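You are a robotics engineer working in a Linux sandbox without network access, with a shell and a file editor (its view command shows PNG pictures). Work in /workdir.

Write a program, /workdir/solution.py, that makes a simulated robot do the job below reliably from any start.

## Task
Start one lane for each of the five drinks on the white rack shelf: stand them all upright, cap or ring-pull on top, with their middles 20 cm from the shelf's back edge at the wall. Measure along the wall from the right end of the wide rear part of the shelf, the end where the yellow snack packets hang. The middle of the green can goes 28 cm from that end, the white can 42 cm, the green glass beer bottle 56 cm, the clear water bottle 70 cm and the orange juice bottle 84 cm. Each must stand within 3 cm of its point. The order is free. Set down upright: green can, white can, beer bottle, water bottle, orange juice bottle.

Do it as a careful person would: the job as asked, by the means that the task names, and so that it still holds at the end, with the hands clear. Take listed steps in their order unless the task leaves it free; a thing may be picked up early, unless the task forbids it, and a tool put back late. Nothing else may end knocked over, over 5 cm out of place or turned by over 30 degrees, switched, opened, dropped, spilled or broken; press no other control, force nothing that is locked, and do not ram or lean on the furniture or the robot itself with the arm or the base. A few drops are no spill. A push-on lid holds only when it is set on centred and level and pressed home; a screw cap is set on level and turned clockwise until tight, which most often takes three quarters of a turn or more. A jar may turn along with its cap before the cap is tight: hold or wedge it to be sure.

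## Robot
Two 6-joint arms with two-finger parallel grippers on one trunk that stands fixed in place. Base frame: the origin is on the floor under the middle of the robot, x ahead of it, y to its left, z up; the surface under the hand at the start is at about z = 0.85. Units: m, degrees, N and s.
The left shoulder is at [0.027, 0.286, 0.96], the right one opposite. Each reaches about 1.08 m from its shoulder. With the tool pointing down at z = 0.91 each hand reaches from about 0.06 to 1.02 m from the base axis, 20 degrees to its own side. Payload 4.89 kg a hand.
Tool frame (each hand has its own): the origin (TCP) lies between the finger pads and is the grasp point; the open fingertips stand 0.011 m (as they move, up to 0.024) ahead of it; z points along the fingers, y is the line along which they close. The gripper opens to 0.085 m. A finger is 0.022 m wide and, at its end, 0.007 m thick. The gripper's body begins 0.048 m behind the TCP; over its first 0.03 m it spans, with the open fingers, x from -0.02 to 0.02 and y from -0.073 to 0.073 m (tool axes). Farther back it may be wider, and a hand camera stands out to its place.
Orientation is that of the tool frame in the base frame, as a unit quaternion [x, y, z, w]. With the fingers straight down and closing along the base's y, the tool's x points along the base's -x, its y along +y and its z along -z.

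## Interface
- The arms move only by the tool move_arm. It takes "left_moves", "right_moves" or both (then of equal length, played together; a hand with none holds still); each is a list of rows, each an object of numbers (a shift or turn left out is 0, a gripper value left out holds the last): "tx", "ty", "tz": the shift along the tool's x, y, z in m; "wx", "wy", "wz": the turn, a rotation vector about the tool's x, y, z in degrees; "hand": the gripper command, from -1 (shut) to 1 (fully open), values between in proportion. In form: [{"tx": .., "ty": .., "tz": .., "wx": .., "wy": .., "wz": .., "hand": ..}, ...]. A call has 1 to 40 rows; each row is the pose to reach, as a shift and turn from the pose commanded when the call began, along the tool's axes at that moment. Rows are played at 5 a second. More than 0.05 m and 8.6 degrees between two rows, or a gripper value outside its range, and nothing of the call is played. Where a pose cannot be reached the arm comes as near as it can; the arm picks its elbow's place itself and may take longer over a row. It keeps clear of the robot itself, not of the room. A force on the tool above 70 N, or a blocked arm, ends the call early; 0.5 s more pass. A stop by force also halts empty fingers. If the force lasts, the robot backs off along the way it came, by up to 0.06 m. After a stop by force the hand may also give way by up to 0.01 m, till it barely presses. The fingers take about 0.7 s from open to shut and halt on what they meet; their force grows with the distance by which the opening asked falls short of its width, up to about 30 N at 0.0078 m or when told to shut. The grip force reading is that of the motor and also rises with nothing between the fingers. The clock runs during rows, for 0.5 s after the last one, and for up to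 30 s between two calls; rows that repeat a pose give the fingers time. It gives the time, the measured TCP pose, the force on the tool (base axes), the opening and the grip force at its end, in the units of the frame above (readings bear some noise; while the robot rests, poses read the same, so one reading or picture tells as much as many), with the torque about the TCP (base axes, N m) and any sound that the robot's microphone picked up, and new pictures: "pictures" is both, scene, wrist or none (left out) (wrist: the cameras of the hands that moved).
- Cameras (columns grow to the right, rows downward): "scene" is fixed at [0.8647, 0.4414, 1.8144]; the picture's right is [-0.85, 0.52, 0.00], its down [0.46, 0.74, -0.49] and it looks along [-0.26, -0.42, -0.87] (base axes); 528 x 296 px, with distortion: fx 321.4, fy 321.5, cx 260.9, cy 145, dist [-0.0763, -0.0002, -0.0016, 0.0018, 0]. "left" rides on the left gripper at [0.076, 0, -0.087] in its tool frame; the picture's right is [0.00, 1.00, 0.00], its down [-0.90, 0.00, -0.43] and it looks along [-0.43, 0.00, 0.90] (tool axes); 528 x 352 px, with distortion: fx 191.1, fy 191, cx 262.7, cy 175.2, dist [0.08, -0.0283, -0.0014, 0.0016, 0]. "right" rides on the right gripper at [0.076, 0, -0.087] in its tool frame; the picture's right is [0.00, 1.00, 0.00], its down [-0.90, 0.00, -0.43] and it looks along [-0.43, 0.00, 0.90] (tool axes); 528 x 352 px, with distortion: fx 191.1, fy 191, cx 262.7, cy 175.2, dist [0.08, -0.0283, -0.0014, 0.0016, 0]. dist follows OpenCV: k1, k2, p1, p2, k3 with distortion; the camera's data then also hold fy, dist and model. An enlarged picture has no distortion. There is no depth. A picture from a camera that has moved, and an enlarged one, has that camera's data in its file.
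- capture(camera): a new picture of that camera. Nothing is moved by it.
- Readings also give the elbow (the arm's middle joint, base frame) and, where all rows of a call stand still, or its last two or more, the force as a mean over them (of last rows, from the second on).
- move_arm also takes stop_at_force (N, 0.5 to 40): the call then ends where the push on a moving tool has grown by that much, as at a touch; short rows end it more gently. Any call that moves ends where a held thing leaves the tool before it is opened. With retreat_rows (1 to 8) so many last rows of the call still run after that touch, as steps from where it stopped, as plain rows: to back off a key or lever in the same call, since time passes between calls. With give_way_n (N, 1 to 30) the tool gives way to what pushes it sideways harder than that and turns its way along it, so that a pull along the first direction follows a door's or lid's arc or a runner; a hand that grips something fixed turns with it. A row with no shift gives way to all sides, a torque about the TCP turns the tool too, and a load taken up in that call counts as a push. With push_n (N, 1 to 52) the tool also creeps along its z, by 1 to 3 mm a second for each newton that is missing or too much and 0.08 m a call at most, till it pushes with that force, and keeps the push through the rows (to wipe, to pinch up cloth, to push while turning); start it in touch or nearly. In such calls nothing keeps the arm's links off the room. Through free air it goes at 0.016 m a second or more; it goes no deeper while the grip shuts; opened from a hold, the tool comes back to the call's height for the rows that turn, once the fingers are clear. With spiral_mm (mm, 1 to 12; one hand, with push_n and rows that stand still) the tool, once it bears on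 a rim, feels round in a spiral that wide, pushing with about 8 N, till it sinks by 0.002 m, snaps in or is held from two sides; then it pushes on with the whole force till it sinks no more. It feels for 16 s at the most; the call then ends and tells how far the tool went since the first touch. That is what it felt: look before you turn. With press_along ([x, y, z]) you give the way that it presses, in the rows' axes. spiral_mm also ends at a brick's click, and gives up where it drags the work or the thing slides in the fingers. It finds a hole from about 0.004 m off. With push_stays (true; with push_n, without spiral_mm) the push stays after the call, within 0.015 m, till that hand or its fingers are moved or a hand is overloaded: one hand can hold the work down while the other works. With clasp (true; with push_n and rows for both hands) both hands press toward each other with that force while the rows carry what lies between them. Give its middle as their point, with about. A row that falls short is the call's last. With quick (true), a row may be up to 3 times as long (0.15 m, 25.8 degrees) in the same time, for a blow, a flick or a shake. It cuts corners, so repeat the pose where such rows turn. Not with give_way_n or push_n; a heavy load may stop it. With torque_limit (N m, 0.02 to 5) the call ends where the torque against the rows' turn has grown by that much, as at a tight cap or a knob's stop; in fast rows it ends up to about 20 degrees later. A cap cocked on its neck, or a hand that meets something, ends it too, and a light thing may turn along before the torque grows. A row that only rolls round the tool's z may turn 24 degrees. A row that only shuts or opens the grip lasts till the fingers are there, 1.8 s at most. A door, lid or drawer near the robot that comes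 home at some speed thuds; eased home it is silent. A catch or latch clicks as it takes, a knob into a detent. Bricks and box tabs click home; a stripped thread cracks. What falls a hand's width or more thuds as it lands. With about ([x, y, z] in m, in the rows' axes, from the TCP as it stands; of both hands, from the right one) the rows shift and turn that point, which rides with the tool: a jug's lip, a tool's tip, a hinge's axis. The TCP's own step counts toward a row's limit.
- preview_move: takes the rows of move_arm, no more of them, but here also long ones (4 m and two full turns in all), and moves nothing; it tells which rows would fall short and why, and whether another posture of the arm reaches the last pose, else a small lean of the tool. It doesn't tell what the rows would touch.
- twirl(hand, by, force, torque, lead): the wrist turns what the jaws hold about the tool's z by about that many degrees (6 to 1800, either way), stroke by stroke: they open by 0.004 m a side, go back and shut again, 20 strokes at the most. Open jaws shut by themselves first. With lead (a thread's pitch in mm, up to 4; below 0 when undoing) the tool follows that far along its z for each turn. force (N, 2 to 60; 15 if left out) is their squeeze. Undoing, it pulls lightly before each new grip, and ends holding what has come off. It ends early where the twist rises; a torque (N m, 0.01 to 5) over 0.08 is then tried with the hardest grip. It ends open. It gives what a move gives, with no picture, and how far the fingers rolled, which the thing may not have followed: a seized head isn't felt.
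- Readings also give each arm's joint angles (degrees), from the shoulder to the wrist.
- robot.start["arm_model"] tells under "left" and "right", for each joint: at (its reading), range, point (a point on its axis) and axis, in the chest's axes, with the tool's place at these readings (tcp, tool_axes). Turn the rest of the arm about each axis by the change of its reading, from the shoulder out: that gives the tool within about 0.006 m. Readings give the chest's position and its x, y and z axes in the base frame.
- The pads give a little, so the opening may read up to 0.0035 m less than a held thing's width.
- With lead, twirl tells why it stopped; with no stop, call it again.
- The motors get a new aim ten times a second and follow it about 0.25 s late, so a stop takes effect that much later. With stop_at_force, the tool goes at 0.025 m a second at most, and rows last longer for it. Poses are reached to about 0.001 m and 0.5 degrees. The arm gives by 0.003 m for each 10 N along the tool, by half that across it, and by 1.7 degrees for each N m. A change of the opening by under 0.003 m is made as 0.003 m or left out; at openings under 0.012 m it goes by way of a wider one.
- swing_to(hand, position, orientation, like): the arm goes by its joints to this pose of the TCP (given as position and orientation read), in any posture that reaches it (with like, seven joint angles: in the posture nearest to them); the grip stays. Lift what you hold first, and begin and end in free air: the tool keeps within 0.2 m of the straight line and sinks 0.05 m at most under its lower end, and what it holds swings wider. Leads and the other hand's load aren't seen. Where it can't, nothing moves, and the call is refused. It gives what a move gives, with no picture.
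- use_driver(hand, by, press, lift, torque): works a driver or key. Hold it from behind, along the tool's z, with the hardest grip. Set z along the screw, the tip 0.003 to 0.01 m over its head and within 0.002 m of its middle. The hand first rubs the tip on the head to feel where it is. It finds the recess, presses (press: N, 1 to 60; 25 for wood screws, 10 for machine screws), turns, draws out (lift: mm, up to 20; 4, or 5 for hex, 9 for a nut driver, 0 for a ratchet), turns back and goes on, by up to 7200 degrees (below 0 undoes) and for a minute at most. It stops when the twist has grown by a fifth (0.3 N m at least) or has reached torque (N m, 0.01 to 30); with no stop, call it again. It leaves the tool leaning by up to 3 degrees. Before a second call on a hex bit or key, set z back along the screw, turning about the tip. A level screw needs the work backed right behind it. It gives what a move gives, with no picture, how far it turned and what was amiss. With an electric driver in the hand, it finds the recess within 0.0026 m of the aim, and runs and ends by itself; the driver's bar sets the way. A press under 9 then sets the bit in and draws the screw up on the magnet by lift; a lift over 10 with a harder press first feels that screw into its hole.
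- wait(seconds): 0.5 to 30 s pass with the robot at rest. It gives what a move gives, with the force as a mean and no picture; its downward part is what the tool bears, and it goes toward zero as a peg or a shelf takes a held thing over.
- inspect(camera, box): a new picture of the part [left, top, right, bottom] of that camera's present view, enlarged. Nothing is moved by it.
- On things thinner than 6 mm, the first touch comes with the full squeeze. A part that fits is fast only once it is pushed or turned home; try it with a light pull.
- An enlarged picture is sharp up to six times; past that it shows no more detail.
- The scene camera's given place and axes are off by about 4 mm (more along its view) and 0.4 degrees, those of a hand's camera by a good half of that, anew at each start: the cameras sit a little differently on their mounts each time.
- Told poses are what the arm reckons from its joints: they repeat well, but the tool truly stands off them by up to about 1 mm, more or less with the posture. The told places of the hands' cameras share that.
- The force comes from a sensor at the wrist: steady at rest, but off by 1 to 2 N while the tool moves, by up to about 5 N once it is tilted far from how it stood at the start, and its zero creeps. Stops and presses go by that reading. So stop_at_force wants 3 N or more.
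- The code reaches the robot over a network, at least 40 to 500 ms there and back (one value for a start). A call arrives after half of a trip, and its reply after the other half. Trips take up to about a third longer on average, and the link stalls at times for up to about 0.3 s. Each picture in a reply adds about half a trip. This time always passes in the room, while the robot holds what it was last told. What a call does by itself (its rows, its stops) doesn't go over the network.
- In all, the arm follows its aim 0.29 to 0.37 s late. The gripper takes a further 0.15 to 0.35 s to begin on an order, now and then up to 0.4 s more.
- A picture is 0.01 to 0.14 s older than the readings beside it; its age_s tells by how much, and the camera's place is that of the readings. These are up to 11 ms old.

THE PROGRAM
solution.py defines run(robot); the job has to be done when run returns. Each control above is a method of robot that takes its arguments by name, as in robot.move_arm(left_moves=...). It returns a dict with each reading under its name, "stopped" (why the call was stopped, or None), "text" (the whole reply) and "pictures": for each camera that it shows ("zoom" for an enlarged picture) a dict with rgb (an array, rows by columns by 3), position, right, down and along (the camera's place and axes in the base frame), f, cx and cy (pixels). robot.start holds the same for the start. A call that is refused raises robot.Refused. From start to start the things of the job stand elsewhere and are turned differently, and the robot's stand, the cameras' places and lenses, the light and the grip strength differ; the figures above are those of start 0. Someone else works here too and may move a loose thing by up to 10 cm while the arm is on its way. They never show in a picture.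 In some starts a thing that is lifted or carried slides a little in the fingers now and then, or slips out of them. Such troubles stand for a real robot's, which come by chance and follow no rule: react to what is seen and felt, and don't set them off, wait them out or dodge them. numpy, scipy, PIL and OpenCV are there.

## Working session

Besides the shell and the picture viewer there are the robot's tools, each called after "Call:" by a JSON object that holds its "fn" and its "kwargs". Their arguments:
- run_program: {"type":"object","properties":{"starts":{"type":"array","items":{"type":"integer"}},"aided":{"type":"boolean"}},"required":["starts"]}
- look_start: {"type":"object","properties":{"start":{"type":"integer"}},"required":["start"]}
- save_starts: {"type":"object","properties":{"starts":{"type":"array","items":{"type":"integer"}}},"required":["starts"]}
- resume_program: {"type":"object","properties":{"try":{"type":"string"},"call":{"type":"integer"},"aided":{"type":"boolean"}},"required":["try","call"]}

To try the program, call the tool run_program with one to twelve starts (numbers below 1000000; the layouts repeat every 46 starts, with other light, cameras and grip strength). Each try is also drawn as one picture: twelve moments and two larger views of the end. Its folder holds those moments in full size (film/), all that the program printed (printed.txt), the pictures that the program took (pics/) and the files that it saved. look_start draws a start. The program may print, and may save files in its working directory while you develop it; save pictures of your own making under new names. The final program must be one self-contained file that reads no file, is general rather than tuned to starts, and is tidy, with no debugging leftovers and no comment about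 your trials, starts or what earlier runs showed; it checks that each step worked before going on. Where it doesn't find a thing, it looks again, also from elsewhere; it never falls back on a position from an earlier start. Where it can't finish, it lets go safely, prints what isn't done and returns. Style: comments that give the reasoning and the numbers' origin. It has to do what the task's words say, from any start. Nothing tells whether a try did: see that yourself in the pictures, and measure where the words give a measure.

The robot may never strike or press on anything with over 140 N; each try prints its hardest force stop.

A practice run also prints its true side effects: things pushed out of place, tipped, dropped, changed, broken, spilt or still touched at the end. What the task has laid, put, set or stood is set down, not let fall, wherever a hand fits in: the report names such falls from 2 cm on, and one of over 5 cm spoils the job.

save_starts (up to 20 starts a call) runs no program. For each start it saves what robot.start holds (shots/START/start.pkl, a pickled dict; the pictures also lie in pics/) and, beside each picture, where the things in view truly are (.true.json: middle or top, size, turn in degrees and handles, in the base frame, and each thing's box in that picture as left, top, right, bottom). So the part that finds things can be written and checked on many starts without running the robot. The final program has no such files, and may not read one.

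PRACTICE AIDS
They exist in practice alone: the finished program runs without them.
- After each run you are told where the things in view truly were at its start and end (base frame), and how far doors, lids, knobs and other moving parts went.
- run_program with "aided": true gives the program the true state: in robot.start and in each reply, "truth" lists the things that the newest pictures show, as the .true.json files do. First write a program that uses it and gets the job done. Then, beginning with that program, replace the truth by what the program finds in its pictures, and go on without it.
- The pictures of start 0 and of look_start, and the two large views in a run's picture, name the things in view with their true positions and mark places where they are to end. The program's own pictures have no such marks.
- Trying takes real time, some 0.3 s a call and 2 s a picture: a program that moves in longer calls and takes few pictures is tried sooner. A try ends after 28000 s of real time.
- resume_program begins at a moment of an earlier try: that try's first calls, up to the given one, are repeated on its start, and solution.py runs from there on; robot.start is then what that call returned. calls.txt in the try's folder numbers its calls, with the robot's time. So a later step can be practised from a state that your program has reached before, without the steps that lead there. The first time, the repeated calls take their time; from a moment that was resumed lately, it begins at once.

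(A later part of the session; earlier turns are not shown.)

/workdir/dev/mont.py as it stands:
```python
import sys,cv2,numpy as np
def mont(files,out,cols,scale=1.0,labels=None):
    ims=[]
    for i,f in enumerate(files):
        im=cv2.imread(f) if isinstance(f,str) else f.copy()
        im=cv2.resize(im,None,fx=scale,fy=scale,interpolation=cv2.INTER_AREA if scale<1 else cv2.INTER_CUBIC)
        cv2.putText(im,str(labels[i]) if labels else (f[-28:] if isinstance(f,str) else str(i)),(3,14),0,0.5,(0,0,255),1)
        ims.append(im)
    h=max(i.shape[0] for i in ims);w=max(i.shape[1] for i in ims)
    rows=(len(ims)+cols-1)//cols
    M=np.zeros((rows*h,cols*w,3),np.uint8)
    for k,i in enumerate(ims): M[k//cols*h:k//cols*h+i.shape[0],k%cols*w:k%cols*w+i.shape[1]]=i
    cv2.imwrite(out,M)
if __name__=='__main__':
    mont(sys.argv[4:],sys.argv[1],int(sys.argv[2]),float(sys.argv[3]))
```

```bash
cd /workdir/dev && cat parts/b_see.py
```

```text
# ---------------------------------------------------------------- seeing

# Hue range (degrees) and the saturations from "barely" to "fully", with the shelf taken as white.
COLOURS = {"green": (85, 175, .08, .2), "olive": (52, 150, .12, .28), "orange": (12, 38, .2, .45),
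           "yellow": (39, 64, .35, .6), "gold": (40, 72, .1, .2)}
# Half of the open gripper's outline in its own camera, as slopes (right, down) off the optical axis.
OWN_HAND = np.array([(0, .62), (.28, .62), (.39, .7), (.43, .53), (.33, .33), (.32, .1), (.46, .1),
                     (.7, .31), (.86, .38), (1.1, .4), (1.45, .6), (1.38, .98), (0, 1.0)])
HALF = 0.5
FOUND = 0.5             # least match for a drink to count as seen


def ramp(values, none, full):
    return np.clip((values - none) / (full - none), 0, 1)


def soften(jump, half=0.15):
    """An edge's strength from 0 to 1, so that the faint outline of white on white still counts."""
    return jump / (jump + half)


def in_parts(function, rows):
    """function(rows), worked off in parts that fit the memory."""
    return np.concatenate([function(part) for part in np.array_split(rows, len(rows) // 2000 + 1)])


def askew(position, axes, error):
    """A camera's true place and axes, given its shift and turn along its own axes."""
    return position + error[:3] @ axes, Rotation.from_rotvec(error[3:]).as_matrix() @ axes


class View:
    """One picture with its camera: what colour, and what edge, is seen at a point in space."""

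    def __init__(self, picture, camera, error, arms, white=None):
        self.camera = camera
        self.position, self.axes = askew(np.array(picture["position"]),
                                         np.array([picture["right"], picture["down"], picture["along"]]), error)
        self.focal = np.array([picture["f"], picture.get("fy", picture["f"])])
        self.centre = np.array([picture["cx"], picture["cy"]])
        self.distortion = [float(k) for k in picture.get("dist", np.zeros(5))]
        rgb = cv2.GaussianBlur(np.float32(picture["rgb"]), (0, 0), 0.7)     # against the grain

        # `depth` is how far each pixel sees before an arm is in the way.
        self.depth = np.full(rgb.shape[:2], 9.0, np.float32)
        for arm in arms:
            if arm.name != camera:
                _, centres, radii = arm.forward(arm.joints[None])
                self.depth = self.hidden_by(centres[0], radii + 0.006)
        for side in (-1, 1):
            rays = np.c_[OWN_HAND * [side, 1], np.ones(len(OWN_HAND))] @ self.axes
            cv2.fillPoly(self.depth, [np.int32(self.pixels(self.position + rays))], 0)

        if white is None:
            # Most of what lies ahead of the robot at the shelf's height is the white shelf.
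            spots = self.pixels(grid(np.linspace(0.3, 1.0, 30), np.linspace(-0.5, 0.8, 40), [SHELF_Z]))
            shown = self.read(rgb, spots)[self.read(self.depth, spots) > 5]
            white = np.median(shown if len(shown) > 10 else rgb.reshape(-1, 3), axis=0) + 1
        self.white = white
        self.rgb = rgb / white
        hue, saturation, value = cv2.split(cv2.cvtColor(self.rgb, cv2.COLOR_RGB2HSV))
        self.colours = {name: ramp(np.minimum(hue - low, high - hue), -2, 2) * ramp(saturation, some, full)
                        for name, (low, high, some, full) in COLOURS.items()}
        self.colours["white"] = ramp(saturation, 0.3, 0.15) * ramp(value, 0.3, 0.7)

    def pixels(self, points):
        """Where points show, by OpenCV's lens model; those behind or far aside land outside."""
        x, y, z = np.moveaxis(np.float32(points - self.position) @ np.float32(self.axes.T), -1, 0)
        x, y = x / np.maximum(z, 0.01), y / np.maximum(z, 0.01)
        k1, k2, p1, p2, k3 = self.distortion
        r2 = np.minimum(x * x + y * y, 3)
        gain = 1 + r2 * (k1 + r2 * (k2 + r2 * k3))
        slopes = np.stack([x * gain + 2 * p1 * x * y + p2 * (r2 + 2 * x * x),
                           y * gain + 2 * p2 * x * y + p1 * (r2 + 2 * y * y)], -1)
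        pixels = slopes * np.float32(self.focal) + np.float32(self.centre)
        pixels[(z < 0.01) | (r2 >= 3)] = -9999
        return pixels

    @staticmethod
    def read(image, pixels):
        """The image's values at the pixels; 0 outside of it."""
        flat = pixels.reshape(1, -1, 2)
        # OpenCV takes at most 32767 points in a row.
        parts = [cv2.remap(image, flat[:, i:i + 32000], None, cv2.INTER_LINEAR)[0]
                 for i in range(0, flat.shape[1], 32000)]
        return np.concatenate(parts).reshape(pixels.shape[:-1] + image.shape[2:])

    def hidden_by(self, centres, radii):
        """`depth` with these balls in the way as well."""
        rays = centres - self.position
        distances = np.linalg.norm(rays, axis=1)
        across = unit(np.cross(rays, self.axes[1]))
        angles = np.linspace(0, 2 * np.pi, 12, endpoint=False)[:, None, None]
        rims = self.pixels(centres + radii[:, None] * (np.cos(angles) * across
                                                       + np.sin(angles) * unit(np.cross(rays, across))))
        depth = np.full_like(self.depth, 9.0)
        for i in np.argsort(-distances):
            rim = rims[:, i][rims[:, i, 0] > -9999]
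            if len(rim) > 2:
                cv2.fillConvexPoly(depth, np.int32(rim.round()), distances[i])
        return np.minimum(depth, self.depth)

    def shows(self, pixels, distances, depth):
        inside = ((pixels > 1) & (pixels < np.array(depth.shape[::-1]) - 2)).all(axis=-1)
        return inside & (self.read(depth, pixels.round()) > distances)

    def trust(self, places):
        """This view's weight among others: a camera's error grows with the distance."""
        return np.clip(0.5 / np.linalg.norm(places[..., :3] - self.position, axis=-1), 0.5, 3)

    def edge(self, points, normals, reach, depth):
        """The jump in colour across the points, within `reach`, and whether they show."""
        rays = points - self.position
        distances = np.linalg.norm(rays, axis=-1)
        step = normals * np.maximum(reach, distances / self.focal[0])[..., None]
        inner, outer = self.pixels(points - step), self.pixels(points + step)
        jump = np.linalg.norm(self.read(self.rgb, inner) - self.read(self.rgb, outer), axis=-1)
        return jump, self.shows(inner, distances, depth) & self.shows(outer, distances, depth)


class Sighting:
    """Compares a drink's shape and colours, at many trial places at once, with a set of views."""
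    # Of the points that `outline` gives: one side, the other, the foot and the top.
    OUTLINE_PARTS = slice(0, 24, 2), slice(1, 24, 2), slice(24, 30), slice(30, 36)

    def __init__(self, drink, views, others):
        self.drink, self.views = drink, views
        self.others = [other for other in others if other is not drink and other.place is not None]
        self.depths = [view.depth for view in views]
        if self.others:
            balls = [np.concatenate(part) for part in zip(*(other.balls(other.place) for other in self.others))]
            self.depths = [view.hidden_by(*balls) for view in views]

    def surface(self, view, places):
        """A function from (height, radius, angle from the side that faces the camera) to points
        on the drink, and the camera's own height and radius in those terms."""
        axis = axis_of(places)
        foot = places[:, :3] - self.drink.height / 2 * axis
        height = dot(view.position - foot, axis)[:, None]
        toward = view.position - foot - height * axis
        frame = np.stack([axis, unit(toward), np.cross(axis, unit(toward))], axis=1)

        def point(h, r, angle):
            local = np.stack(np.broadcast_arrays(h, r * np.cos(angle), r * np.sin(angle)), -1)
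            return foot[:, None] + local @ frame

        return point, height, np.linalg.norm(toward, axis=1, keepdims=True) + 1e-6

    def outline(self, view, places):
        """Points on the drink's outline as this camera sees it, their normals, and which exist."""
        drink = self.drink
        point, eye_height, eye_radius = self.surface(view, places)
        h = np.repeat(np.r_[np.linspace(0.012, drink.height - 0.03, 10), drink.height - np.array([0.016, 0.003])], 2)
        r = drink.radius_at(h)
        slope = (drink.radius_at(h + 0.002) - drink.radius_at(h - 0.002)) / 0.004
        # The sides: where the line of sight just grazes the wall.
        grazing = (r + slope * (eye_height - h)) / eye_radius
        angle = np.arccos(np.clip(grazing, -1, 1)) * np.resize([1, -1], len(h))
        points, outward = [point(h, r, angle)], [point(h - slope, r + 1, angle)]
        # The ends: the arcs of the profile that stick out farthest in the picture.
        h, r = np.vstack([drink.profile, np.multiply(drink.profile, [1, -1])]).T
        middle = np.arctan2(drink.height / 2 - eye_height, eye_radius)
        sight = middle + wrap(np.arctan2(h - eye_height, eye_radius - r) - middle)
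        arc = np.linspace(-1, 1, 6)
        for sign in (-1, 1):
            j = np.argmax(sign * sight, axis=1)[:, None]
            rise = np.take_along_axis(sight, j, axis=1)
            points.append(point(h[j], r[j], arc))
            outward.append(point(h[j] + sign * np.cos(rise), r[j] + sign * np.sin(rise), arc))
        points = np.concatenate(points, axis=1)
        normals, rays = np.concatenate(outward, axis=1) - points, unit(points - view.position)
        exist = np.c_[np.abs(grazing) < 0.95, np.ones((len(places), 2 * len(arc)), bool)]
        return points, unit(normals - dot(normals, rays)[..., None] * rays), exist

    def band(self, view, depth, places, low, high, colour):
        """Of nine points on a band of the drink, the shares that show its colour and that show."""
        point, eye_height, eye_radius = self.surface(view, places)
        h, angle = grid(np.linspace(low, high, 7)[1::2], [-0.7, 0, 0.7]).T
        if high == self.drink.height:
            points, facing = point(h, 0.5 * self.drink.radius_at(h), angle), 1.0    # a cap shows all round
        else:
            points = point(h, self.drink.radius_at(h), angle)
            facing = ramp(eye_radius / np.hypot(eye_radius, eye_height - h), 0.15, 0.6)
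        pixels = view.pixels(points)
        shown = facing * view.shows(pixels, np.linalg.norm(points - view.position, axis=-1), depth)
        return (shown * view.read(view.colours[colour], pixels)).mean(axis=1), shown.mean(axis=1)

    def match(self, places, reach):
        """For each place: the match (0 to 1), and how many whole views of it the pictures hold.

        Both sides, both ends and every band of colour must be there, hence the geometric means.
        """
        edges, bands, seen = 0, 0, 0
        for view, depth in zip(self.views, self.depths):
            trust = view.trust(places)
            points, normals, exist = self.outline(view, places)
            jump, shown = view.edge(points, normals, reach, depth)
            shown &= exist
            seen += shown.mean(axis=1)
            edges += trust * [((soften(jump) * shown)[:, part].mean(axis=1), shown[:, part].mean(axis=1))
                              for part in self.OUTLINE_PARTS]
            bands += trust * [self.band(view, depth, places, *band) for band in self.drink.bands]
        # The small extra terms make what is hardly seen count as a poor match.
        edge, colour = (np.exp(np.log(0.05 + 0.95 * (sums[:, 0] + 0.03) / (sums[:, 1] + 0.1)).mean(axis=0))
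                        for sums in (edges, bands))
        return edge * colour, seen

    def fit(self, places, reach):
        """How exactly the outline lies on the pictures' edges. Unlike the match, this is led by
        the strongest edges and isn't pulled aside by a part that happens not to show."""
        total = 0
        for view, depth in zip(self.views, self.depths):
            points, normals, exist = self.outline(view, places)
            jump, shown = view.edge(points, normals, reach, depth)
            total += view.trust(places[0]) ** 2 * soften(jump, HALF) @ (shown & exist).all(axis=0)
        return total

    @staticmethod
    def climb(place, score, steps):
        for step in steps:
            turns = [0, -10 * step, 10 * step] if place[4] == LYING else [0]
            moves = grid([0, -step, step], [0, -step, step], [0], turns, [0])
            for _ in range(4):
                best = score(place + moves, step).argmax()
                place = place + moves[best]
                if best == 0:
                    break
        return place

    def refine(self, place):
        """The exact resting place near a rough one, and its match."""
        place = self.climb(place, self.fit, (0.004, 0.002, 0.001))
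        return place, self.match(place[None], 0.003)[0][0]

    def search(self, shelf):
        """The best place anywhere on the shelf, standing or lying, and its match."""
        drink = self.drink
        spots = shelf.to_base(grid(np.arange(0.02, shelf.DEPTH, 0.02), np.arange(0.02, shelf.LENGTH, 0.02)))
        spots = spots[shelf.inset(spots) > 0]
        found = []
        for tilt, headings in ((0.0, [0.0]), (LYING, np.radians(np.arange(0, 360, 15)))):
            places = drink.resting(spots[:, :1], spots[:, 1:], headings, tilt).reshape(-1, 5)
            places = places[self.worth_a_look(places)]
            matches = in_parts(lambda part: self.match(part, 0.012)[0], places)
            for _ in range(4):
                best = places[matches.argmax()]
                found.append(self.refine(self.climb(best, lambda p, s: self.match(p, s)[0], (0.008, 0.004))))
                matches[(np.linalg.norm(places[:, :2] - best[:2], axis=1) < 0.03)
                        & (np.abs(axis_of(places) @ axis_of(best)) > 0.9)] = 0
        self.found = found
        return max(found, key=lambda pair: pair[1] * (shelf.inset(pair[0]) > 0))

    def worth_a_look(self, places):
        """The indices of the likeliest places, by a quick test: a drink doesn't stand inside
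        another one, and the pictures are not blank along its axis."""
        points = places[:, None, :3] + np.multiply.outer(axis_of(places), [-.4, 0, .4]).swapaxes(1, 2) * self.drink.height
        busy, seen = 0, 0.1
        for view, depth in zip(self.views, self.depths):
            pixels = view.pixels(points)
            shown = view.shows(pixels, np.linalg.norm(points - view.position, axis=-1), depth)
            spread = cv2.morphologyEx(view.rgb, cv2.MORPH_GRADIENT, np.ones((25, 25))).max(axis=2)
            busy = busy + (shown * ramp(view.read(spread, pixels), 0.1, 0.6)).sum(axis=1)
            seen = seen + shown.sum(axis=1)
        busy = busy / (seen + 1)
        for other in self.others:
            centres, radii = other.balls(other.place)
            busy[ball_gap(points, 0.0, centres, radii) < 0.005] = -1
        return np.flatnonzero(busy >= 0) if len(places) < 5000 else np.argsort(-busy)[:len(places) // 4]


class ShelfFinder:
    """Finds where the shelf stands, and from its straight edges how the cameras sit askew."""
    # (out, along) from and to. The back edge and the right end are what the task measures from;
    # the other edges, and last the dark joint between the rear boards, make the fit sure and exact.
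    LINES = np.array([((0, .1), (0, Shelf.LENGTH - .1)),
                      ((.05, 0), (.45, 0)),
                      ((.05, Shelf.LENGTH), (.45, Shelf.LENGTH)),
                      ((Shelf.DEPTH, Shelf.FRONT_FROM), (Shelf.DEPTH, Shelf.FRONT_TO)),
                      ((.54, Shelf.FRONT_FROM), (.77, Shelf.FRONT_FROM)),
                      ((.54, Shelf.FRONT_TO), (.77, Shelf.FRONT_TO)),
                      ((.03, Shelf.JOINT), (.48, Shelf.JOINT))])
    ACROSS = unit(LINES[:, 1] - LINES[:, 0])[:, ::-1]

    def __init__(self, views):
        self.views = views

    def match(self, stands, reach):
        """For each stand (x, y, yaw), the mean strength of the edges along the shelf's outline."""
        marks = np.linspace(self.LINES[:-1, 0], self.LINES[:-1, 1], 16, axis=1)
        shelves = [Shelf(*stand) for stand in stands]
        points = np.insert([shelf.to_base(marks) for shelf in shelves], 2, SHELF_Z, axis=-1)
        normals = np.insert([self.ACROSS[:-1, None] @ shelf.axes for shelf in shelves], 2, 0, axis=-1)
        jump, shown = np.swapaxes([view.edge(points, normals, reach, view.depth) for view in self.views], 0, 1)
        return ((soften(jump) * shown).sum(axis=(0, 3)) / (shown.sum(axis=(0, 3)) + 2)).mean(axis=1)

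    def rough_stand(self):
        # Any stand from which the arms can work at the row lies within this range.
        stands = grid(np.arange(0.85, 1.25, 0.015), np.arange(-0.8, -0.25, 0.015), np.arange(-0.2, 0.21, 0.025))
        for step in (0.012, 0.005):
            matches = in_parts(lambda part: self.match(part, step), stands)
            near = np.linspace(-step, step, 7)
            best = stands[matches.argmax()]
            stands = best + grid(near, near, 1.5 * near)
        return best, matches.max()

    def sightings(self, shelf):
        """(view, line number, point) where a quarter of a line shows clearly, to the millimetre."""
        offsets = np.linspace(-0.02, 0.02, 41)
        for view, (number, line) in product(self.views, enumerate(self.LINES)):
            for marks in np.linspace(*line, 48).reshape(4, 12, 2):
                points = np.insert(shelf.to_base(marks + offsets[:, None, None] * self.ACROSS[number]), 2, SHELF_Z, -1)
                pixels = view.pixels(points)
                if not view.shows(pixels, np.linalg.norm(points - view.position, axis=-1), view.depth).all():
                    continue
                light = view.read(view.rgb, pixels).mean(axis=-1)
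                before, here, after = light[:-6], light[3:-3], light[6:]
                change = (before + after) / 2 - here if number == len(self.LINES) - 1 else np.abs(after - before)
                change = np.median(change, axis=1)
                if change.max() > 0.02 and 0 < change.argmax() < len(change) - 1:
                    yield view, number, points[3 + change.argmax()].mean(axis=0)

    def find(self):
        """The shelf and each camera's mounting error, or None if the outline isn't seen."""
        stand, match = self.rough_stand()
        sightings = list(self.sightings(Shelf(*stand)))
        # Plain surfaces match about 0.15, true edges about 0.7.
        if match < 0.45 or not {0, 1} <= {number for _, number, _ in sightings}:
            return None
        # The robot's description gives the mounting errors as about 2 mm and a quarter of a degree.
        usual = np.repeat([0.002, np.radians(0.25)], 3)

        def unpack(values):
            return Shelf(*stand + 0.01 * values[:3]), {"left": usual * values[3:9], "right": usual * values[9:]}

        def misses(values):
            shelf, errors = unpack(values)
            in_pixels = []
            for view, number, point in sightings:
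                position, axes = askew(view.position, view.axes, errors[view.camera])
                ray = (point - view.position) @ view.axes.T @ axes
                spot = shelf.measure(position + ray * (SHELF_Z - position[2]) / ray[2])
                in_pixels.append((spot - self.LINES[number, 0]) @ self.ACROSS[number] * view.focal[0] / np.linalg.norm(ray))
            # Half a pixel is the scatter of an edge; the root of a logarithm tames false ones.
            return np.r_[np.sign(in_pixels) * np.sqrt(4 * np.log1p(np.square(in_pixels))), values[3:]]

        return unpack(least_squares(misses, np.zeros(15)).x)
```

```bash
cd /workdir/dev && cat parts/c_arm.py
```

```text
# ---------------------------------------------------------------- the arms

class Arm:
    """Kinematics and outer shape of one arm; the left is the mirror image of the right."""
    # Link lengths, from the joint axes in robot.start["arm_model"].
    UPPER, FORE, OFFSET, WRIST, TOOL = 0.425, 0.392, 0.134, 0.100, 0.242
    # Balls (x, y, z, radius in the tool frame) round the open fingers, their knuckles and the camera.
    HAND = np.array([(0, side * y, z, r) for side in (-1, 1) for y, z, r in
                     ((.044, .006, .012), (.047, -.015, .014), (.053, -.04, .022), (.051, -.07, .024))]
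                    + [(.082, 0, -.1, .025), (.055, 0, -.11, .015)])

    def __init__(self, name, start):
        model = start["arm_model"][name]
        self.name = name
        self.side = 1 if name == "right" else -1
        self.base = np.add(model["point"][0], start["chest position"])
        # The third of the seven listed joints is a placeholder that never moves.
        self.limits = np.radians(np.delete(model["range"], 2, axis=0))
        self.read(start)

    def read(self, reply):
        turn = Rotation.from_quat(reply[self.name + "_orientation"])
        self.pose = make_pose(reply[self.name + "_position"], turn.as_matrix())
        self.joints = np.radians(np.delete(reply[self.name + "_joint angles"], 2))
        self.width = reply[self.name + "_grip_width"]
        self.force = np.array(reply[self.name + "_force"])

    def bearing(self, point):
        """The compass direction in which the arm points when its hand is over the point."""
        x, y = np.moveaxis(point[..., :2] - self.base[:2], -1, 0)
        return np.arctan2(y, x) - self.side * np.arcsin(self.OFFSET / np.maximum(np.hypot(x, y), self.OFFSET))

    def _plane(self, bearing):
        ahead = np.stack([np.cos(bearing), np.sin(bearing), 0 * bearing], -1)
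        return ahead, self.side * np.cross(UP, ahead)

    def forward(self, joints):
        """For rows of joint angles: the tool's poses, and centres and radii of balls round the arm."""
        ahead, inward = self._plane(self.side * joints[:, 0])
        _, shoulder, bend, nod, swing, roll = joints.T[..., None]
        elbow = self.base + self.UPPER * (np.sin(shoulder) * ahead + np.cos(shoulder) * UP)
        wrist = elbow + self.FORE * (np.sin(shoulder + bend) * ahead + np.cos(shoulder + bend) * UP)
        pitch = shoulder + bend - nod
        link = np.cos(pitch) * ahead - np.sin(pitch) * UP
        centre = wrist + self.OFFSET * inward + self.WRIST * link
        z = np.cos(swing) * inward - np.sin(swing) * (np.sin(pitch) * ahead + np.cos(pitch) * UP)
        x = -np.cos(roll) * link - self.side * np.sin(roll) * np.cross(z, link)
        poses = make_pose(centre + self.TOOL * z, np.stack([x, np.cross(z, x), z], -1))
        # Upper arm, elbow, forearm, two wrist housings and the gripper's body, sized from pictures.
        tubes = ((self.base + .138 * inward, elbow + .138 * inward, .065, 8),
                 (elbow, elbow + .1 * inward, .068, 3),
                 (elbow, wrist, .048, 11),
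                 (wrist - .015 * inward, wrist + .1 * inward, .046, 4),
                 (centre - .12 * link, centre - .03 * link, .046, 4),
                 (centre - .02 * z, centre + .152 * z, .044, 7))
        hand = poses[:, None, :3, 3] + np.einsum("nij,kj->nki", poses[:, :3, :3], self.HAND[:, :3])
        centres = np.concatenate([np.linspace(a, b, n, axis=1) for a, b, _, n in tubes] + [hand], axis=1)
        radii = np.concatenate([np.full(n, r) for _, _, r, n in tubes] + [self.HAND[:, 3]])
        return poses, centres, radii

    UPPER_BALLS, END_BALLS = slice(0, 8), slice(26, None)

    def inverse(self, poses):
        """Joint angles for rows of poses, elbow up and wrist as at the start."""
        x, z = poses[:, :3, 0], poses[:, :3, 2]
        centre = poses[:, :3, 3] - self.TOOL * z
        bearing = self.bearing(centre)
        ahead, inward = self._plane(bearing)
        swing = np.arccos(np.clip(dot(z, inward), -1, 1))
        pitch = np.arctan2(-dot(z, ahead), -z[:, 2])
        link = np.cos(pitch)[:, None] * ahead - np.sin(pitch)[:, None] * UP
        wrist = centre - self.WRIST * link - self.base
        out, up = dot(wrist, ahead), wrist[:, 2]
        # A pose out of reach comes back with a straight elbow, which `comfortable` rejects.
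        bend = np.arccos(np.clip((out ** 2 + up ** 2 - self.UPPER ** 2 - self.FORE ** 2)
                                 / (2 * self.UPPER * self.FORE), -1, 1))
        shoulder = np.arctan2(out, up) - np.arctan2(self.FORE * np.sin(bend),
                                                    self.UPPER + self.FORE * np.cos(bend))
        roll = np.arctan2(-self.side * dot(x, np.cross(z, link)), -dot(x, link))
        return np.stack([self.side * bearing, shoulder, bend, shoulder + bend - pitch, swing, roll], -1)

    def comfortable(self, joints):
        """Inside the joints' ranges, and off the straight elbow and wrist where the arm lurches."""
        spare = np.radians(4)
        inside = (joints > self.limits[:, 0] + spare) & (joints < self.limits[:, 1] - spare)
        return inside.all(axis=1) & (joints[:, 2] > np.radians(18)) & (np.sin(joints[:, 4]) > 0.35)


# ---------------------------------------------------------------- planning

STAND_OFF = 0.085       # this far back along the fingers, the open hand is 3 cm clear of the drink
ROOMY, TIGHT = 0.025, 0.01      # gaps to keep; the tight one is still twice the error of sight

Plan = namedtuple("Plan", "drink arm grip start end gap")


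def ball_gap(centres, radii, other_centres, other_radii):
    """For each row of centres, the least gap between its balls and the other, fixed balls."""
    gaps = (cdist(centres.reshape(-1, 3), other_centres) - other_radii).min(axis=1)
    return (gaps.reshape(len(centres), -1) - radii).min(axis=1)


def find_way(start, end, low, high, scale, room, gap):
    """A dense list of states from start to end on which room(states) keeps the gap, or None.

    If the straight line is blocked, the shortest way through random states between low and
    high is taken. `scale` turns each coordinate into the metres of motion that it causes.
    """
    ends = np.array([start, end])
    room_at_ends = np.maximum(room(ends), -0.03) - 0.002

    def free(states):
        # An end may itself be a tight spot; the gap asked for grows with the distance from it.
        wanted = (room_at_ends + 0.15 * cdist(states * scale, ends * scale)).min(axis=1)
        return room(states) >= np.minimum(wanted, gap)

    def line(a, b):
        return np.linspace(a, b, int(np.linalg.norm((b - a) * scale) / 0.01) + 2)

    if free(line(start, end)).all():
        return line(start, end)
    nodes = np.random.default_rng(0).uniform(low, high, (400, len(start)))
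    nodes = np.vstack([ends, nodes[free(nodes)][:150]])
    # Long hops cost a little extra: they are the ones most likely to be blocked.
    costs = cdist(nodes * scale, nodes * scale) ** 1.3
    cleared = set()
    for _ in range(120):
        before = dijkstra(costs, indices=1, return_predecessors=True)[1]
        if before[0] < 0:
            break
        hops = [(0, before[0])]
        while hops[-1][1] != 1:
            hops.append((hops[-1][1], before[hops[-1][1]]))
        for a, b in hops:
            if (a, b) not in cleared and not free(line(nodes[a], nodes[b])).all():
                costs[a, b] = costs[b, a] = 0
                break
            cleared.add((a, b))
        else:
            return np.vstack([line(nodes[a], nodes[b]) for a, b in hops])
    return None


def make_grip(drink, height, pitch, camera_side):
    """The tool's pose in the drink's frame.

    With the drink upright the fingers point along its heading and `pitch` below the level.
    camera_side is -1 with the camera under the hand, 1 with it on top.
    """
    z = np.array([np.cos(pitch), 0, -np.sin(pitch)])
    x = camera_side * np.array([np.sin(pitch), 0, np.cos(pitch)])
    back = 0.0
    if height == drink.body_grip:
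        # The palm's edge (48 mm behind the TCP, 20 mm aside) stays 5 mm off the drink's wall.
        back = drink.radius + 0.005 - (0.048 * np.cos(pitch) - 0.02 * np.sin(pitch))
    return make_pose([-back, 0, height - drink.height / 2], np.stack([x, np.cross(z, x), z], -1))


class Planner:
    """Finds grips and ways that the arms can reach and that touch nothing."""
    # The camera mast between the shoulders, measured in the scene pictures.
    MAST = np.linspace([-0.09, 0, 0.8], [-0.09, 0, 1.6], 12), np.linspace(0.04, 0.10, 12)

    def __init__(self, arms, drinks, shelf):
        self.arms, self.drinks, self.shelf = arms, drinks, shelf

    def obstacles(self, arm, but=None):
        balls = [self.MAST] + [d.balls(d.place) for d in self.drinks if d is not but and d.place is not None]
        for other in self.arms:
            if other is not arm:
                _, centres, radii = other.forward(other.joints[None])
                balls.append((centres[0], radii + 0.02))
        return [np.concatenate(part) for part in zip(*balls)]

    def room(self, arm, joints, but=None):
        """The least gap round the arm for rows of joint angles; -1 where it can't be."""
        _, centres, radii = arm.forward(joints)
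        end, upper = arm.END_BALLS, arm.UPPER_BALLS
        own = np.linalg.norm(centres[:, end, None] - centres[:, None, upper], axis=-1)
        gaps = [ball_gap(centres, radii, *self.obstacles(arm, but)),
                (self.shelf.rack_distance(centres) - radii).min(axis=1),
                (own - radii[end, None] - radii[upper]).min(axis=(1, 2)),
                # The shelf's height is known well, so half the gap is enough there.
                2 * (centres[..., 2] - radii - SHELF_Z).min(axis=1)]
        return np.where(arm.comfortable(joints), np.min(gaps, axis=0), -1.0)

    def reach(self, arm, pose, gap):
        """Tool poses that bring the empty hand to the pose, or None."""
        start, end = arm.joints, arm.inverse(pose[None])[0]
        spread = np.array([0.4, 0.6, 0.5, 0.6, 0.3, 0.2])
        way = find_way(start, end, np.minimum(start, end) - spread, np.maximum(start, end) + spread,
                       np.array([0.7, 0.7, 0.5, 0.25, 0.25, 0.1]), lambda q: self.room(arm, q), gap)
        return None if way is None else arm.forward(way)[0]

    def carry(self, plan):
        """Tool poses that take the held drink to its end, low over the shelf, or None."""
        drink, arm = plan.drink, plan.arm

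        def room(states):
            places = drink.resting(*states.T, lift=CARRY_HEIGHT)
            centres, radii = drink.balls(places)
            return np.min([self.room(arm, arm.inverse(pose_of(places) @ plan.grip), drink),
                           ball_gap(centres, radii, *self.obstacles(arm, drink)),
                           (self.shelf.rack_distance(centres) - radii).min(axis=1),
                           self.shelf.inset(places) - 0.02], axis=0)

        start, end = np.delete(plan.start, 2), np.delete(plan.end, 2)
        spread = np.array([0.2, 0.25, 0.4, 0.0])
        way = find_way(start, end, np.minimum(start, end) - spread, np.maximum(start, end) + spread,
                       np.array([1, 1, 0.15, 0.2]), room, plan.gap)
        if way is None:
            return None
        poses = pose_of(drink.resting(*way.T, lift=CARRY_HEIGHT)) @ plan.grip
        # A jump in the joints means that the wrist would have to roll through its stop.
        return poses if np.abs(np.diff(arm.inverse(poses), axis=0)).max() < 0.5 else None

    def stances(self, drink, arm, grip, place, gap):
        """(cost, place) for each heading at which the open hand can go in to the place and out."""
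        headings = [place[3]]
        if place[4] < LYING / 2:
            headings = arm.bearing(place) + np.radians(np.arange(-75, 76, 15))
        places = drink.resting(place[0], place[1], np.array(headings), place[4])
        poses = backed_off((pose_of(places) @ grip)[:, None], np.linspace(0, STAND_OFF, 5))
        joints = arm.inverse(poses.reshape(-1, 4, 4))
        rooms = self.room(arm, joints, drink).reshape(len(places), -1).min(axis=1)
        _, _, bend, _, swing, roll = joints[::5].T
        # Best is a wrist near the middle of its travel, a bent elbow and 5 cm of room.
        costs = (0.3 * np.abs(roll) + np.abs(np.cos(swing)) + 2 * np.maximum(0.8 - bend, 0)
                 + 40 * np.maximum(0.05 - rooms, 0))
        return [(cost, place) for cost, place, room in zip(costs, places, rooms) if room >= gap]

    def plan(self, drink, target, gap):
        """The best way to bring the drink to the target place, or None."""
        if ball_gap(*drink.balls(target[None]), *self.obstacles(None, drink))[0] < gap:
            return None
        if drink.standing and target[4] == 0:
            # Leaning the hand 30 degrees outward gives the reach that the row needs.
            holds = [(0.0, drink.top_grip, 60), (0.3, drink.top_grip, 45), (0.3, drink.top_grip, 80)]
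        else:
            # At 25 degrees the wrist clears the shelf once the drink is upright, and the pads
            # still reach its widest part.
            holds = [(0.0, drink.body_grip, 25)]
        options = []
        for arm, (cost, height, pitch), camera_side in product(self.arms, holds, (-1, 1)):
            grip = make_grip(drink, height, np.radians(pitch), camera_side)
            if camera_side == 1 and height == drink.body_grip:
                continue        # the camera would touch the drink's upper part
            starts = self.stances(drink, arm, grip, drink.place, gap)
            ends = self.stances(drink, arm, grip, target, gap) if starts else []
            pairs = [(cost + a + b + 0.2 * abs(start[3] - end[3]), Plan(drink, arm, grip, start, end, gap))
                     for (a, start), (b, end) in product(starts, ends)]
            options += sorted(pairs, key=lambda pair: pair[0])[:2]
        for _, plan in sorted(options, key=lambda pair: pair[0])[:6]:
            ready = backed_off(pose_of(plan.start) @ plan.grip, STAND_OFF)
            if self.carry(plan) is not None and self.reach(plan.arm, ready, gap) is not None:
                return plan
        return None
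```

```bash
cd /workdir/dev && cat parts/x_job.py; cat data.py; cat t_see.py; cat common.py; cat ed.py; ls ../runs
```

```text
HANGING = np.diag([-1.0, 1.0, -1.0])
N={'orange juice bottle':'orange juice bottle','water bottle':'water bottle','beer bottle':'beer bottle','white can':'wheat beer can','green can':'lager can'}
def look_pose(x,y,z,lean,turn=0):
    return make_pose([x,y,z],Rotation.from_euler('ZY',[turn,-lean],degrees=True).as_matrix()@HANGING)
WATCH={'left':look_pose(.38,.36,1.40,16),'right':look_pose(.38,-.28,1.40,16)}
NEAR={'left':look_pose(.42,.32,1.33,0),'right':look_pose(.42,-.2,1.33,0)}
FAR={'left':look_pose(.66,.25,1.30,8),'right':look_pose(.66,-.2,1.30,8)}
class Job:
    def __init__(self,robot):
        self.robot=robot
        self.arms=[Arm(n,robot.start) for n in('left','right')]
        self.drinks=make_drinks()
    def send(self,arm,poses,hand=None,**options):
        steps=np.linalg.inv(arm.pose)@poses
        turns=Rotation.from_matrix(steps[:,:3,:3]).as_rotvec(degrees=True)
        rows=[dict(zip(('tx','ty','tz','wx','wy','wz'),row.tolist())) for row in np.c_[steps[:,:3,3],turns]]
        if hand is not None:
            for r in rows: r['hand']=hand
        reply=self.robot.move_arm(**{arm.name+'_moves':rows},**options)
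        for a in self.arms: a.read(reply)
        e=np.linalg.inv(arm.pose)@poses[-1]
        extra={k:v for k,v in reply.items() if not k.startswith(('stopped ','left','right','chest','time','text','pictures','truth')) and v}
        print('  t',reply['time_s'],arm.name,len(rows),'miss',(1000*(arm.pose-poses[-1])[:3,3]).round(1),np.degrees(Rotation.from_matrix(e[:3,:3]).magnitude()).round(1),'w',arm.width,'F',arm.force,'T',reply[arm.name+'_ft_torque'],'g',reply[arm.name+'_finger_force'],extra)
        return reply
    def follow(self,arm,poses,speed=0.2,spin=40,**options):
        poses=np.concatenate([arm.pose[None],poses])
        turns=Rotation.from_matrix(poses[:,:3,:3])
        rows=5*np.maximum(np.linalg.norm(np.diff(poses[:,:3,3],axis=0),axis=1)/speed,np.degrees((turns[:-1].inv()*turns[1:]).magnitude())/spin)
        along=np.r_[0,np.cumsum(rows+1e-6)]
        cuts=np.linspace(0,along[-1],int(along[-1]/34)+2)
        for a,b in zip(cuts,cuts[1:]):
            n=int(b-a)+4
            pace=np.minimum(np.minimum(np.arange(1,n+1),np.arange(n,0,-1)),3)
            at=np.minimum(a+(b-a)*np.r_[np.cumsum(pace)/pace.sum(),1],along[-1])
            points=np.transpose([np.interp(at,along,c) for c in poses[:,:3,3].T])
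            reply=self.send(arm,make_pose(points,Slerp(along,turns)(at).as_matrix()),**options)
            if reply['stopped']: return reply['stopped']
    def look(self,cams=('left','right','scene'),tag=''):
        T=[]
        for c in cams: T+=self.robot.capture(camera=c)['truth']
        for t in T:
            if t['name']=='white rack worktop': self.shelf=Shelf(t['top'][0]+.4,t['top'][1]-.81,0)
        moved=False
        for d in self.drinks:
            for t in T:
                if t['name']==N[d.name]:
                    new=d.resting(*t['centre'][:2],np.radians(t['yaw']+(90 if 'white' in d.name else -90)),LYING*(t['tilt']>45));new[3]=wrap(new[3])
                    if d.place is not None and np.linalg.norm(new[:2]-d.place[:2])>0.004 or tag.endswith(d.name): print('  LOOK',tag,d.name,t['centre'],t['yaw'],t['tilt'],t['foot_top_z'],'was',d.place.round(3))
                    moved|=d.place is not None and np.linalg.norm(new[:2]-d.place[:2])>0.004
                    d.place=new;break
        return moved
    def goto(self,arm,pose):
        w=self.planner.reach(arm,pose,ROOMY)
        self.follow(arm,w)
    def move(self,p):
        arm,d=p.arm,p.drink
        print('MOVE',d.name,arm.name,np.degrees(np.arcsin(-p.grip[2,2])).round())
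        g=pose_of(p.start)@p.grip
        self.goto(arm,backed_off(g,STAND_OFF))
        if self.look(tag='ready'): return
        self.follow(arm,g[None],0.08)
        self.look([arm.name],'in')
        self.send(arm,arm.pose[None].repeat(2,0),hand=-1)
        up=g.copy();up[2,3]+=CARRY_HEIGHT
        self.follow(arm,up[None],0.05)
        s=self.follow(arm,self.planner.carry(p),0.1,30)
        self.look(tag='carried '+d.name)
        e=pose_of(p.end)@p.grip;e[2,3]-=0.012
        if not s: self.follow(arm,e[None],0.012,stop_at_force=4)
        self.send(arm,arm.pose[None].repeat(2,0))
        self.send(arm,arm.pose[None].repeat(2,0),hand=1)
        self.follow(arm,backed_off(arm.pose,STAND_OFF)[None],0.08)
        self.look([arm.name],'left '+d.name)
    def run(self):
        for a in self.arms:
            p=a.pose.copy();p[2,3]=1.28
            self.follow(a,np.array([p,FAR[a.name]]))
        self.look(['left','right'])
        for a in self.arms: self.follow(a,NEAR[a.name][None])
        self.look(['left','right'])
        for a in self.arms: self.follow(a,WATCH[a.name][None])
        self.look()
        self.planner=Planner(self.arms,self.drinks,self.shelf)
        for _ in range(10):
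            todo=[d for d in self.drinks if not d.standing or np.linalg.norm(d.place[:2]-self.shelf.goal(d))>NEAR_ENOUGH]
            for gap,d in product((ROOMY,TIGHT),todo):
                p=self.planner.plan(d,d.resting(*self.shelf.goal(d),0,0),gap)
                if p: break
            else: break
            self.move(p)
            self.goto(p.arm,WATCH[p.arm.name])
            self.look(tag='watch')

import json,builtins
def print(*a):
    with open('log.txt','a') as f: builtins.print(*a,file=f)
class Rec:
    def __init__(s,r): s.r=r;s.n=0;s.start=r.start;s.Refused=r.Refused
    def __getattr__(s,k):
        def f(**a):
            s.n+=1;o=getattr(s.r,k)(**a)
            with open('rec.jsonl','a') as g: g.write(json.dumps(dict(n=s.n,call=k,cam=a.get('camera'),**{k:v for k,v in o.items() if k not in('pictures','text')}))+'\n')
            return o
        return f
def run(robot): Job(Rec(robot)).run()
from common import *
import glob
NAMES={'orange juice bottle':'orange juice bottle','water bottle':'water bottle','beer bottle':'beer bottle','white can':'wheat beer can','green can':'lager can'}
def groups(run):
    """groups of consecutive captures: dict(pics=[(cam,file)],reading,truth,corner)"""
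    files=[f for f in sorted(glob.glob(run+'/pics/*.png')) if '/000_' not in f]
    G=[];k=0;reading=None;cur=None;T={}
    for l in open(run+'/rec.jsonl'):
        r=json.loads(l)
        if r['call'] in('capture','inspect'):
            if cur is None: cur=dict(pics=[],zooms=[],reading=reading,fresh=set());G.append(cur)
            assert files[k].endswith((r['cam'] if r['call']=='capture' else 'zoom')+'.png')
            cur['pics' if r['call']=='capture' else 'zooms'].append((r['cam'],files[k]));k+=1
            for t in r.get('truth',[]): T[t['name']]=t;cur['fresh'].add(t['name'])
            cur['truth']=dict(T);cur.setdefault('all',[]).extend(r.get('truth',[]))
        else:
            cur=None
            if 'left_position' in r: reading=r
    for g in G:
        g['corner']=np.array(T['white rack worktop']['top'])+[.39,-.775,0] if T else None
        g['holding']=min(g['reading']['left_grip_width'],g['reading']['right_grip_width'])<0.08
    return G
from data import *
import sys,time
exec(''.join(open(f'parts/{n}.py').read() for n in('a_head','b_see','c_arm')))
np.set_printoptions(suppress=True,precision=2,linewidth=200)
ST=load(0)[0]

def mk(g,E=None):
    arms=[Arm(n,ST) for n in('left','right')]
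    for a in arms:a.read(g['reading'])
    return [View(pic(f),c,E[c] if E else np.zeros(6),arms) for c,f in g['pics'] if c!='scene']
import os
def calib(run,G):
    f=run+'/cal.pkl'
    if not os.path.exists(f):
        sh,E=ShelfFinder(mk(G[0])+mk(G[1])).find();pickle.dump((sh.corner,np.arcsin(-sh.axes[0,1]),E),open(f,'wb'))
    c,y,E=pickle.load(open(f,'rb'));return Shelf(*c,y),E
def true(g,d):
    t=g['truth'][NAMES[d.name]];return d.resting(*t['centre'][:2],np.radians(t['yaw']+(90 if 'white' in d.name else -90)),LYING*(t['tilt']>45))
def err(p,t): return f"{1000*(p[0]-t[0]):.0f},{1000*(p[1]-t[1]):.0f}"+(f",{np.degrees(wrap(2*(p[3]-t[3]))/2):.0f}d" if t[4] else '')+(' TILT' if p[4]!=t[4] else '')


if __name__=='__main__':
  from collections import defaultdict
  R=defaultdict(list)
  for run in sorted(glob.glob('../runs/006_*')):
    G=groups(run);sh,E=calib(run,G)
    for k,g in enumerate(G):
      if g['holding'] or k==0: continue
      V=mk(g,E)+(mk(G[0],E) if k==1 else [])
      D=make_drinks()
      for d in D: d.place=true(G[max(k,2)],d)
      for d in D:
        S=Sighting(d,V,D);p,m=S.refine(d.place);seen=S.match(d.place[None],.003)[1][0]
        dist=min(np.linalg.norm(np.array(g['reading'][v.camera+'_position'])[:2]-p[:2]) for v in V)
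        kind='survey' if k==1 else 'in' if dist<.02 and len(V)==1 else 'near' if dist<.09 and min(v.position[2] for v in V)<1.3 else 'far>1.5' if seen>1.5 else 'far>.8' if seen>.8 else 'poor'
        R[kind,d.name[:6]].append((m,1000*np.linalg.norm(p[:2]-d.place[:2]),int(run.split('start')[1]),k,*(1000*(p[:2]-d.place[:2]))))
  for k in sorted(k for k in R if k[0] not in('poor','far>.8')):
    v=np.array(R[k]);print(k,len(v),'m',np.percentile(v[:,0],[0,10,50]),'err',np.percentile(v[:,1],[50,90,100]).round(1),v[v[:,1].argmax(),2:4],v[:,4:].mean(0).round(1),v[:,4:].std(0).round(1))
import json,pickle,numpy as np,cv2
from mont import mont
def load(s):
    st=pickle.load(open(f'/workdir/shots/{s}/start.pkl','rb'))
    T={}
    for c in ['scene','left','right']:
        for t in json.load(open(f'/workdir/shots/{s}/pics/000_{c}.true.json'))['things']:
            T[t['name']]=t
    corner=np.array(T['white rack worktop']['top'])+[0.39,-0.775,0]
    return st,T,corner
def proj(p,X):
    X=np.atleast_2d(X)-p['position']
    z=X@np.array(p['along']);x=X@np.array(p['right'])/z;y=X@np.array(p['down'])/z
    k1,k2,p1,p2,k3=p.get('dist',[0]*5)
    r=x*x+y*y;g=1+k1*r+k2*r*r+k3*r**3
    u=x*g+2*p1*x*y+p2*(r+2*x*x);v=y*g+p1*(r+2*y*y)+2*p2*x*y
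    out=np.c_[p['f']*u+p['cx'],p.get('fy',p['f'])*v+p['cy']]
    out[(z<0.02)|(r>2.6)]=np.nan
    return out
def ray(p,uv):
    K=np.array([[p['f'],0,p['cx']],[0,p.get('fy',p['f']),p['cy']],[0,0,1]])
    n=cv2.undistortPointsIter(np.array(uv,float).reshape(-1,1,2),K,np.array(p.get('dist',[0]*5),float),None,None,(3,50,1e-9)).reshape(-1,2)
    d=n[:,:1]*p['right']+n[:,1:]*p['down']+p['along']
    return d/np.linalg.norm(d,axis=1,keepdims=True)
def line(im,p,a,b,col,k=1):
    uv=proj(p,np.linspace(a,b,60))
    for q,r in zip(uv[:-1],uv[1:]):
        if np.isfinite(q).all() and np.isfinite(r).all():
            cv2.line(im,tuple(np.int32((q+.5)*k-.5)),tuple(np.int32((r+.5)*k-.5)),col,1)
def box(im,p,lo,hi,col,k=1):
    import itertools
    C=list(itertools.product(*zip(lo,hi)))
    for i in range(8):
        for b in (1,2,4):
            if not i&b: line(im,p,np.array(C[i]),np.array(C[i|b]),col,k)
def pic(f):
    p=json.load(open(f[:-4]+'.json'))
    for k in ('position','right','down','along','dist'):
        if k in p: p[k]=np.array(p[k],float)
    p['rgb']=cv2.imread(f)[...,::-1].copy()
    return p
def sub(f,*pairs):
    f='/workdir/dev/parts/'+f+'.py';s=open(f).read()
    for a,b in zip(pairs[::2],pairs[1::2]):
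        assert s.count(a)==1,(s.count(a),a)
        s=s.replace(a,b)
    open(f,'w').write(s)
def between(f,a,b,new):
    f='/workdir/dev/parts/'+f+'.py';s=open(f).read()
    assert s.count(a)==1,(s.count(a),a)
    i=s.index(a);j=s.index(b,i+1) if b else len(s)
    open(f,'w').write(s[:i]+new+s[j:])
002_start1
003_start1
004_start6
005_start0
006_start1
006_start12
006_start13
006_start14
006_start2
006_start4
006_start6
006_start8
007_start10
007_start6
```

```bash
cd /workdir && cat solution.py | tail -40; ls runs/007_start6 runs/007_start6/pics runs/007_start10/pics; python3 dev/mont.py /tmp/z.png 4 0.75 $(ls runs/007_start6/pics/*zoom.png | head -12)
```

```text
import numpy as np
def run(robot):
    r=robot.start
    c=[np.array(t['top'])+[.4,-.81,0] for t in r['truth'] if 'rack' in t['name']][0]
    for cam in ('scene','right'):
      p=r['pictures'][cam];H,W=p['rgb'].shape[:2]
      for o in ([-.48,0,0],[-.03,0,0]):
        X=c+o-p['position'];z=X@p['along']
        u=p['cx']+p['f']*(X@p['right'])/z;v=p['cy']+p['f']*(X@p['down'])/z
        k=p['f']*0.13/z
        u=np.clip(u,k*W/H,W-k*W/H);v=np.clip(v,k,H-k)
        try: robot.inspect(camera=cam,box=[int(x) for x in [u-k*W/H,v-k,u+k*W/H,v+k]])
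        except robot.Refused as e: print(e)
runs/007_start10/pics:
000_left.json
000_left.png
000_right.json
000_right.png
000_scene.json
000_scene.png
001_zoom.json
001_zoom.png
002_zoom.json
002_zoom.png
003_zoom.json
003_zoom.png
004_zoom.json
004_zoom.png

runs/007_start6:
calls.txt
film
film.png
pics
printed.txt
solution.py

runs/007_start6/pics:
000_left.json
000_left.png
000_right.json
000_right.png
000_scene.json
000_scene.png
001_zoom.json
001_zoom.png
002_zoom.json
002_zoom.png
003_zoom.json
003_zoom.png
004_zoom.json
004_zoom.png
```

View /tmp/z.png

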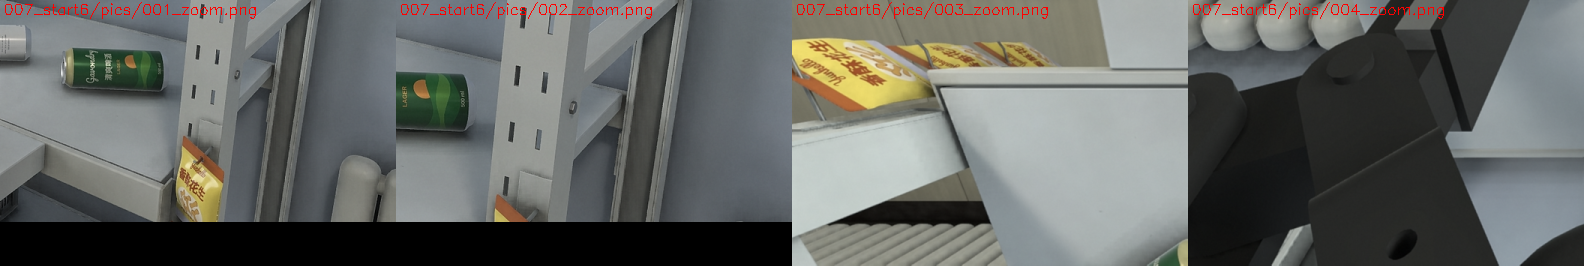

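```bash
cd /workdir && ls runs/005_start0/pics/*.png | wc -l; ls runs/005_start0/pics/*zoom.png runs/004_start6/pics/*zoom.png runs/003_start1/pics/*zoom.png; python3 dev/mont.py /tmp/z.png 4 0.75 $(ls runs/005_start0/pics/*zoom.png | head -16)
```

```text
68
runs/003_start1/pics/004_zoom.png
runs/003_start1/pics/005_zoom.png
runs/003_start1/pics/006_zoom.png
runs/003_start1/pics/007_zoom.png
runs/003_start1/pics/008_zoom.png
runs/003_start1/pics/009_zoom.png
runs/003_start1/pics/010_zoom.png
runs/003_start1/pics/012_zoom.png
runs/004_start6/pics/001_zoom.png
runs/004_start6/pics/002_zoom.png
runs/004_start6/pics/003_zoom.png
runs/004_start6/pics/004_zoom.png
runs/004_start6/pics/005_zoom.png
runs/004_start6/pics/006_zoom.pngls: cannot access 'runs/005_start0/pics/*zoom.png': No such file or directory
ls: cannot access 'runs/005_start0/pics/*zoom.png': No such file or directory
Traceback (most recent call last):
  File "/workdir/dev/mont.py", line 15, in <module>
    mont(sys.argv[4:],sys.argv[1],int(sys.argv[2]),float(sys.argv[3]))
    ~~~~^^^^^^^^^^^^^^^^^^^^^^^^^^^^^^^^^^^^^^^^^^^^^^^^^^^^^^^^^^^^^^
  File "/workdir/dev/mont.py", line 9, in mont
    h=max(i.shape[0] for i in ims);w=max(i.shape[1] for i in ims)
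ValueError: max() iterable argument is empty
```

View /tmp/z.png

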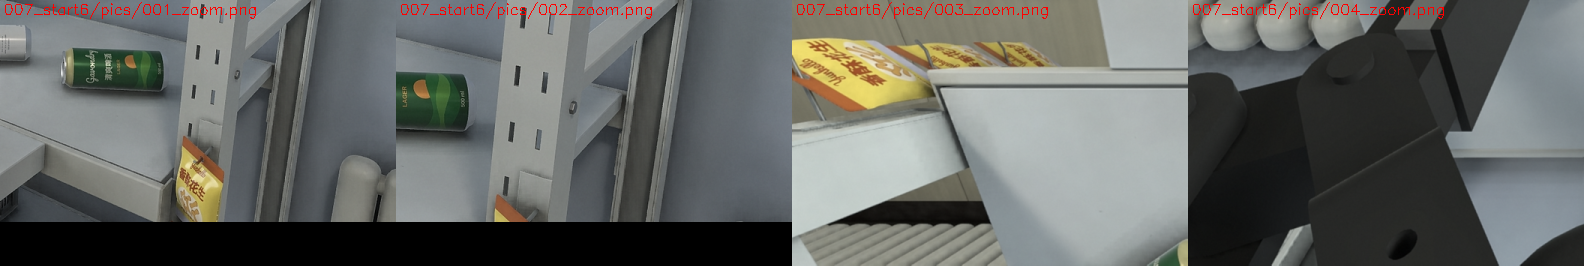

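```bash
cd /workdir && python3 dev/mont.py /tmp/z.png 4 0.75 runs/003_start1/pics/*zoom.png runs/004_start6/pics/*zoom.png
```

```text
(no output)
```

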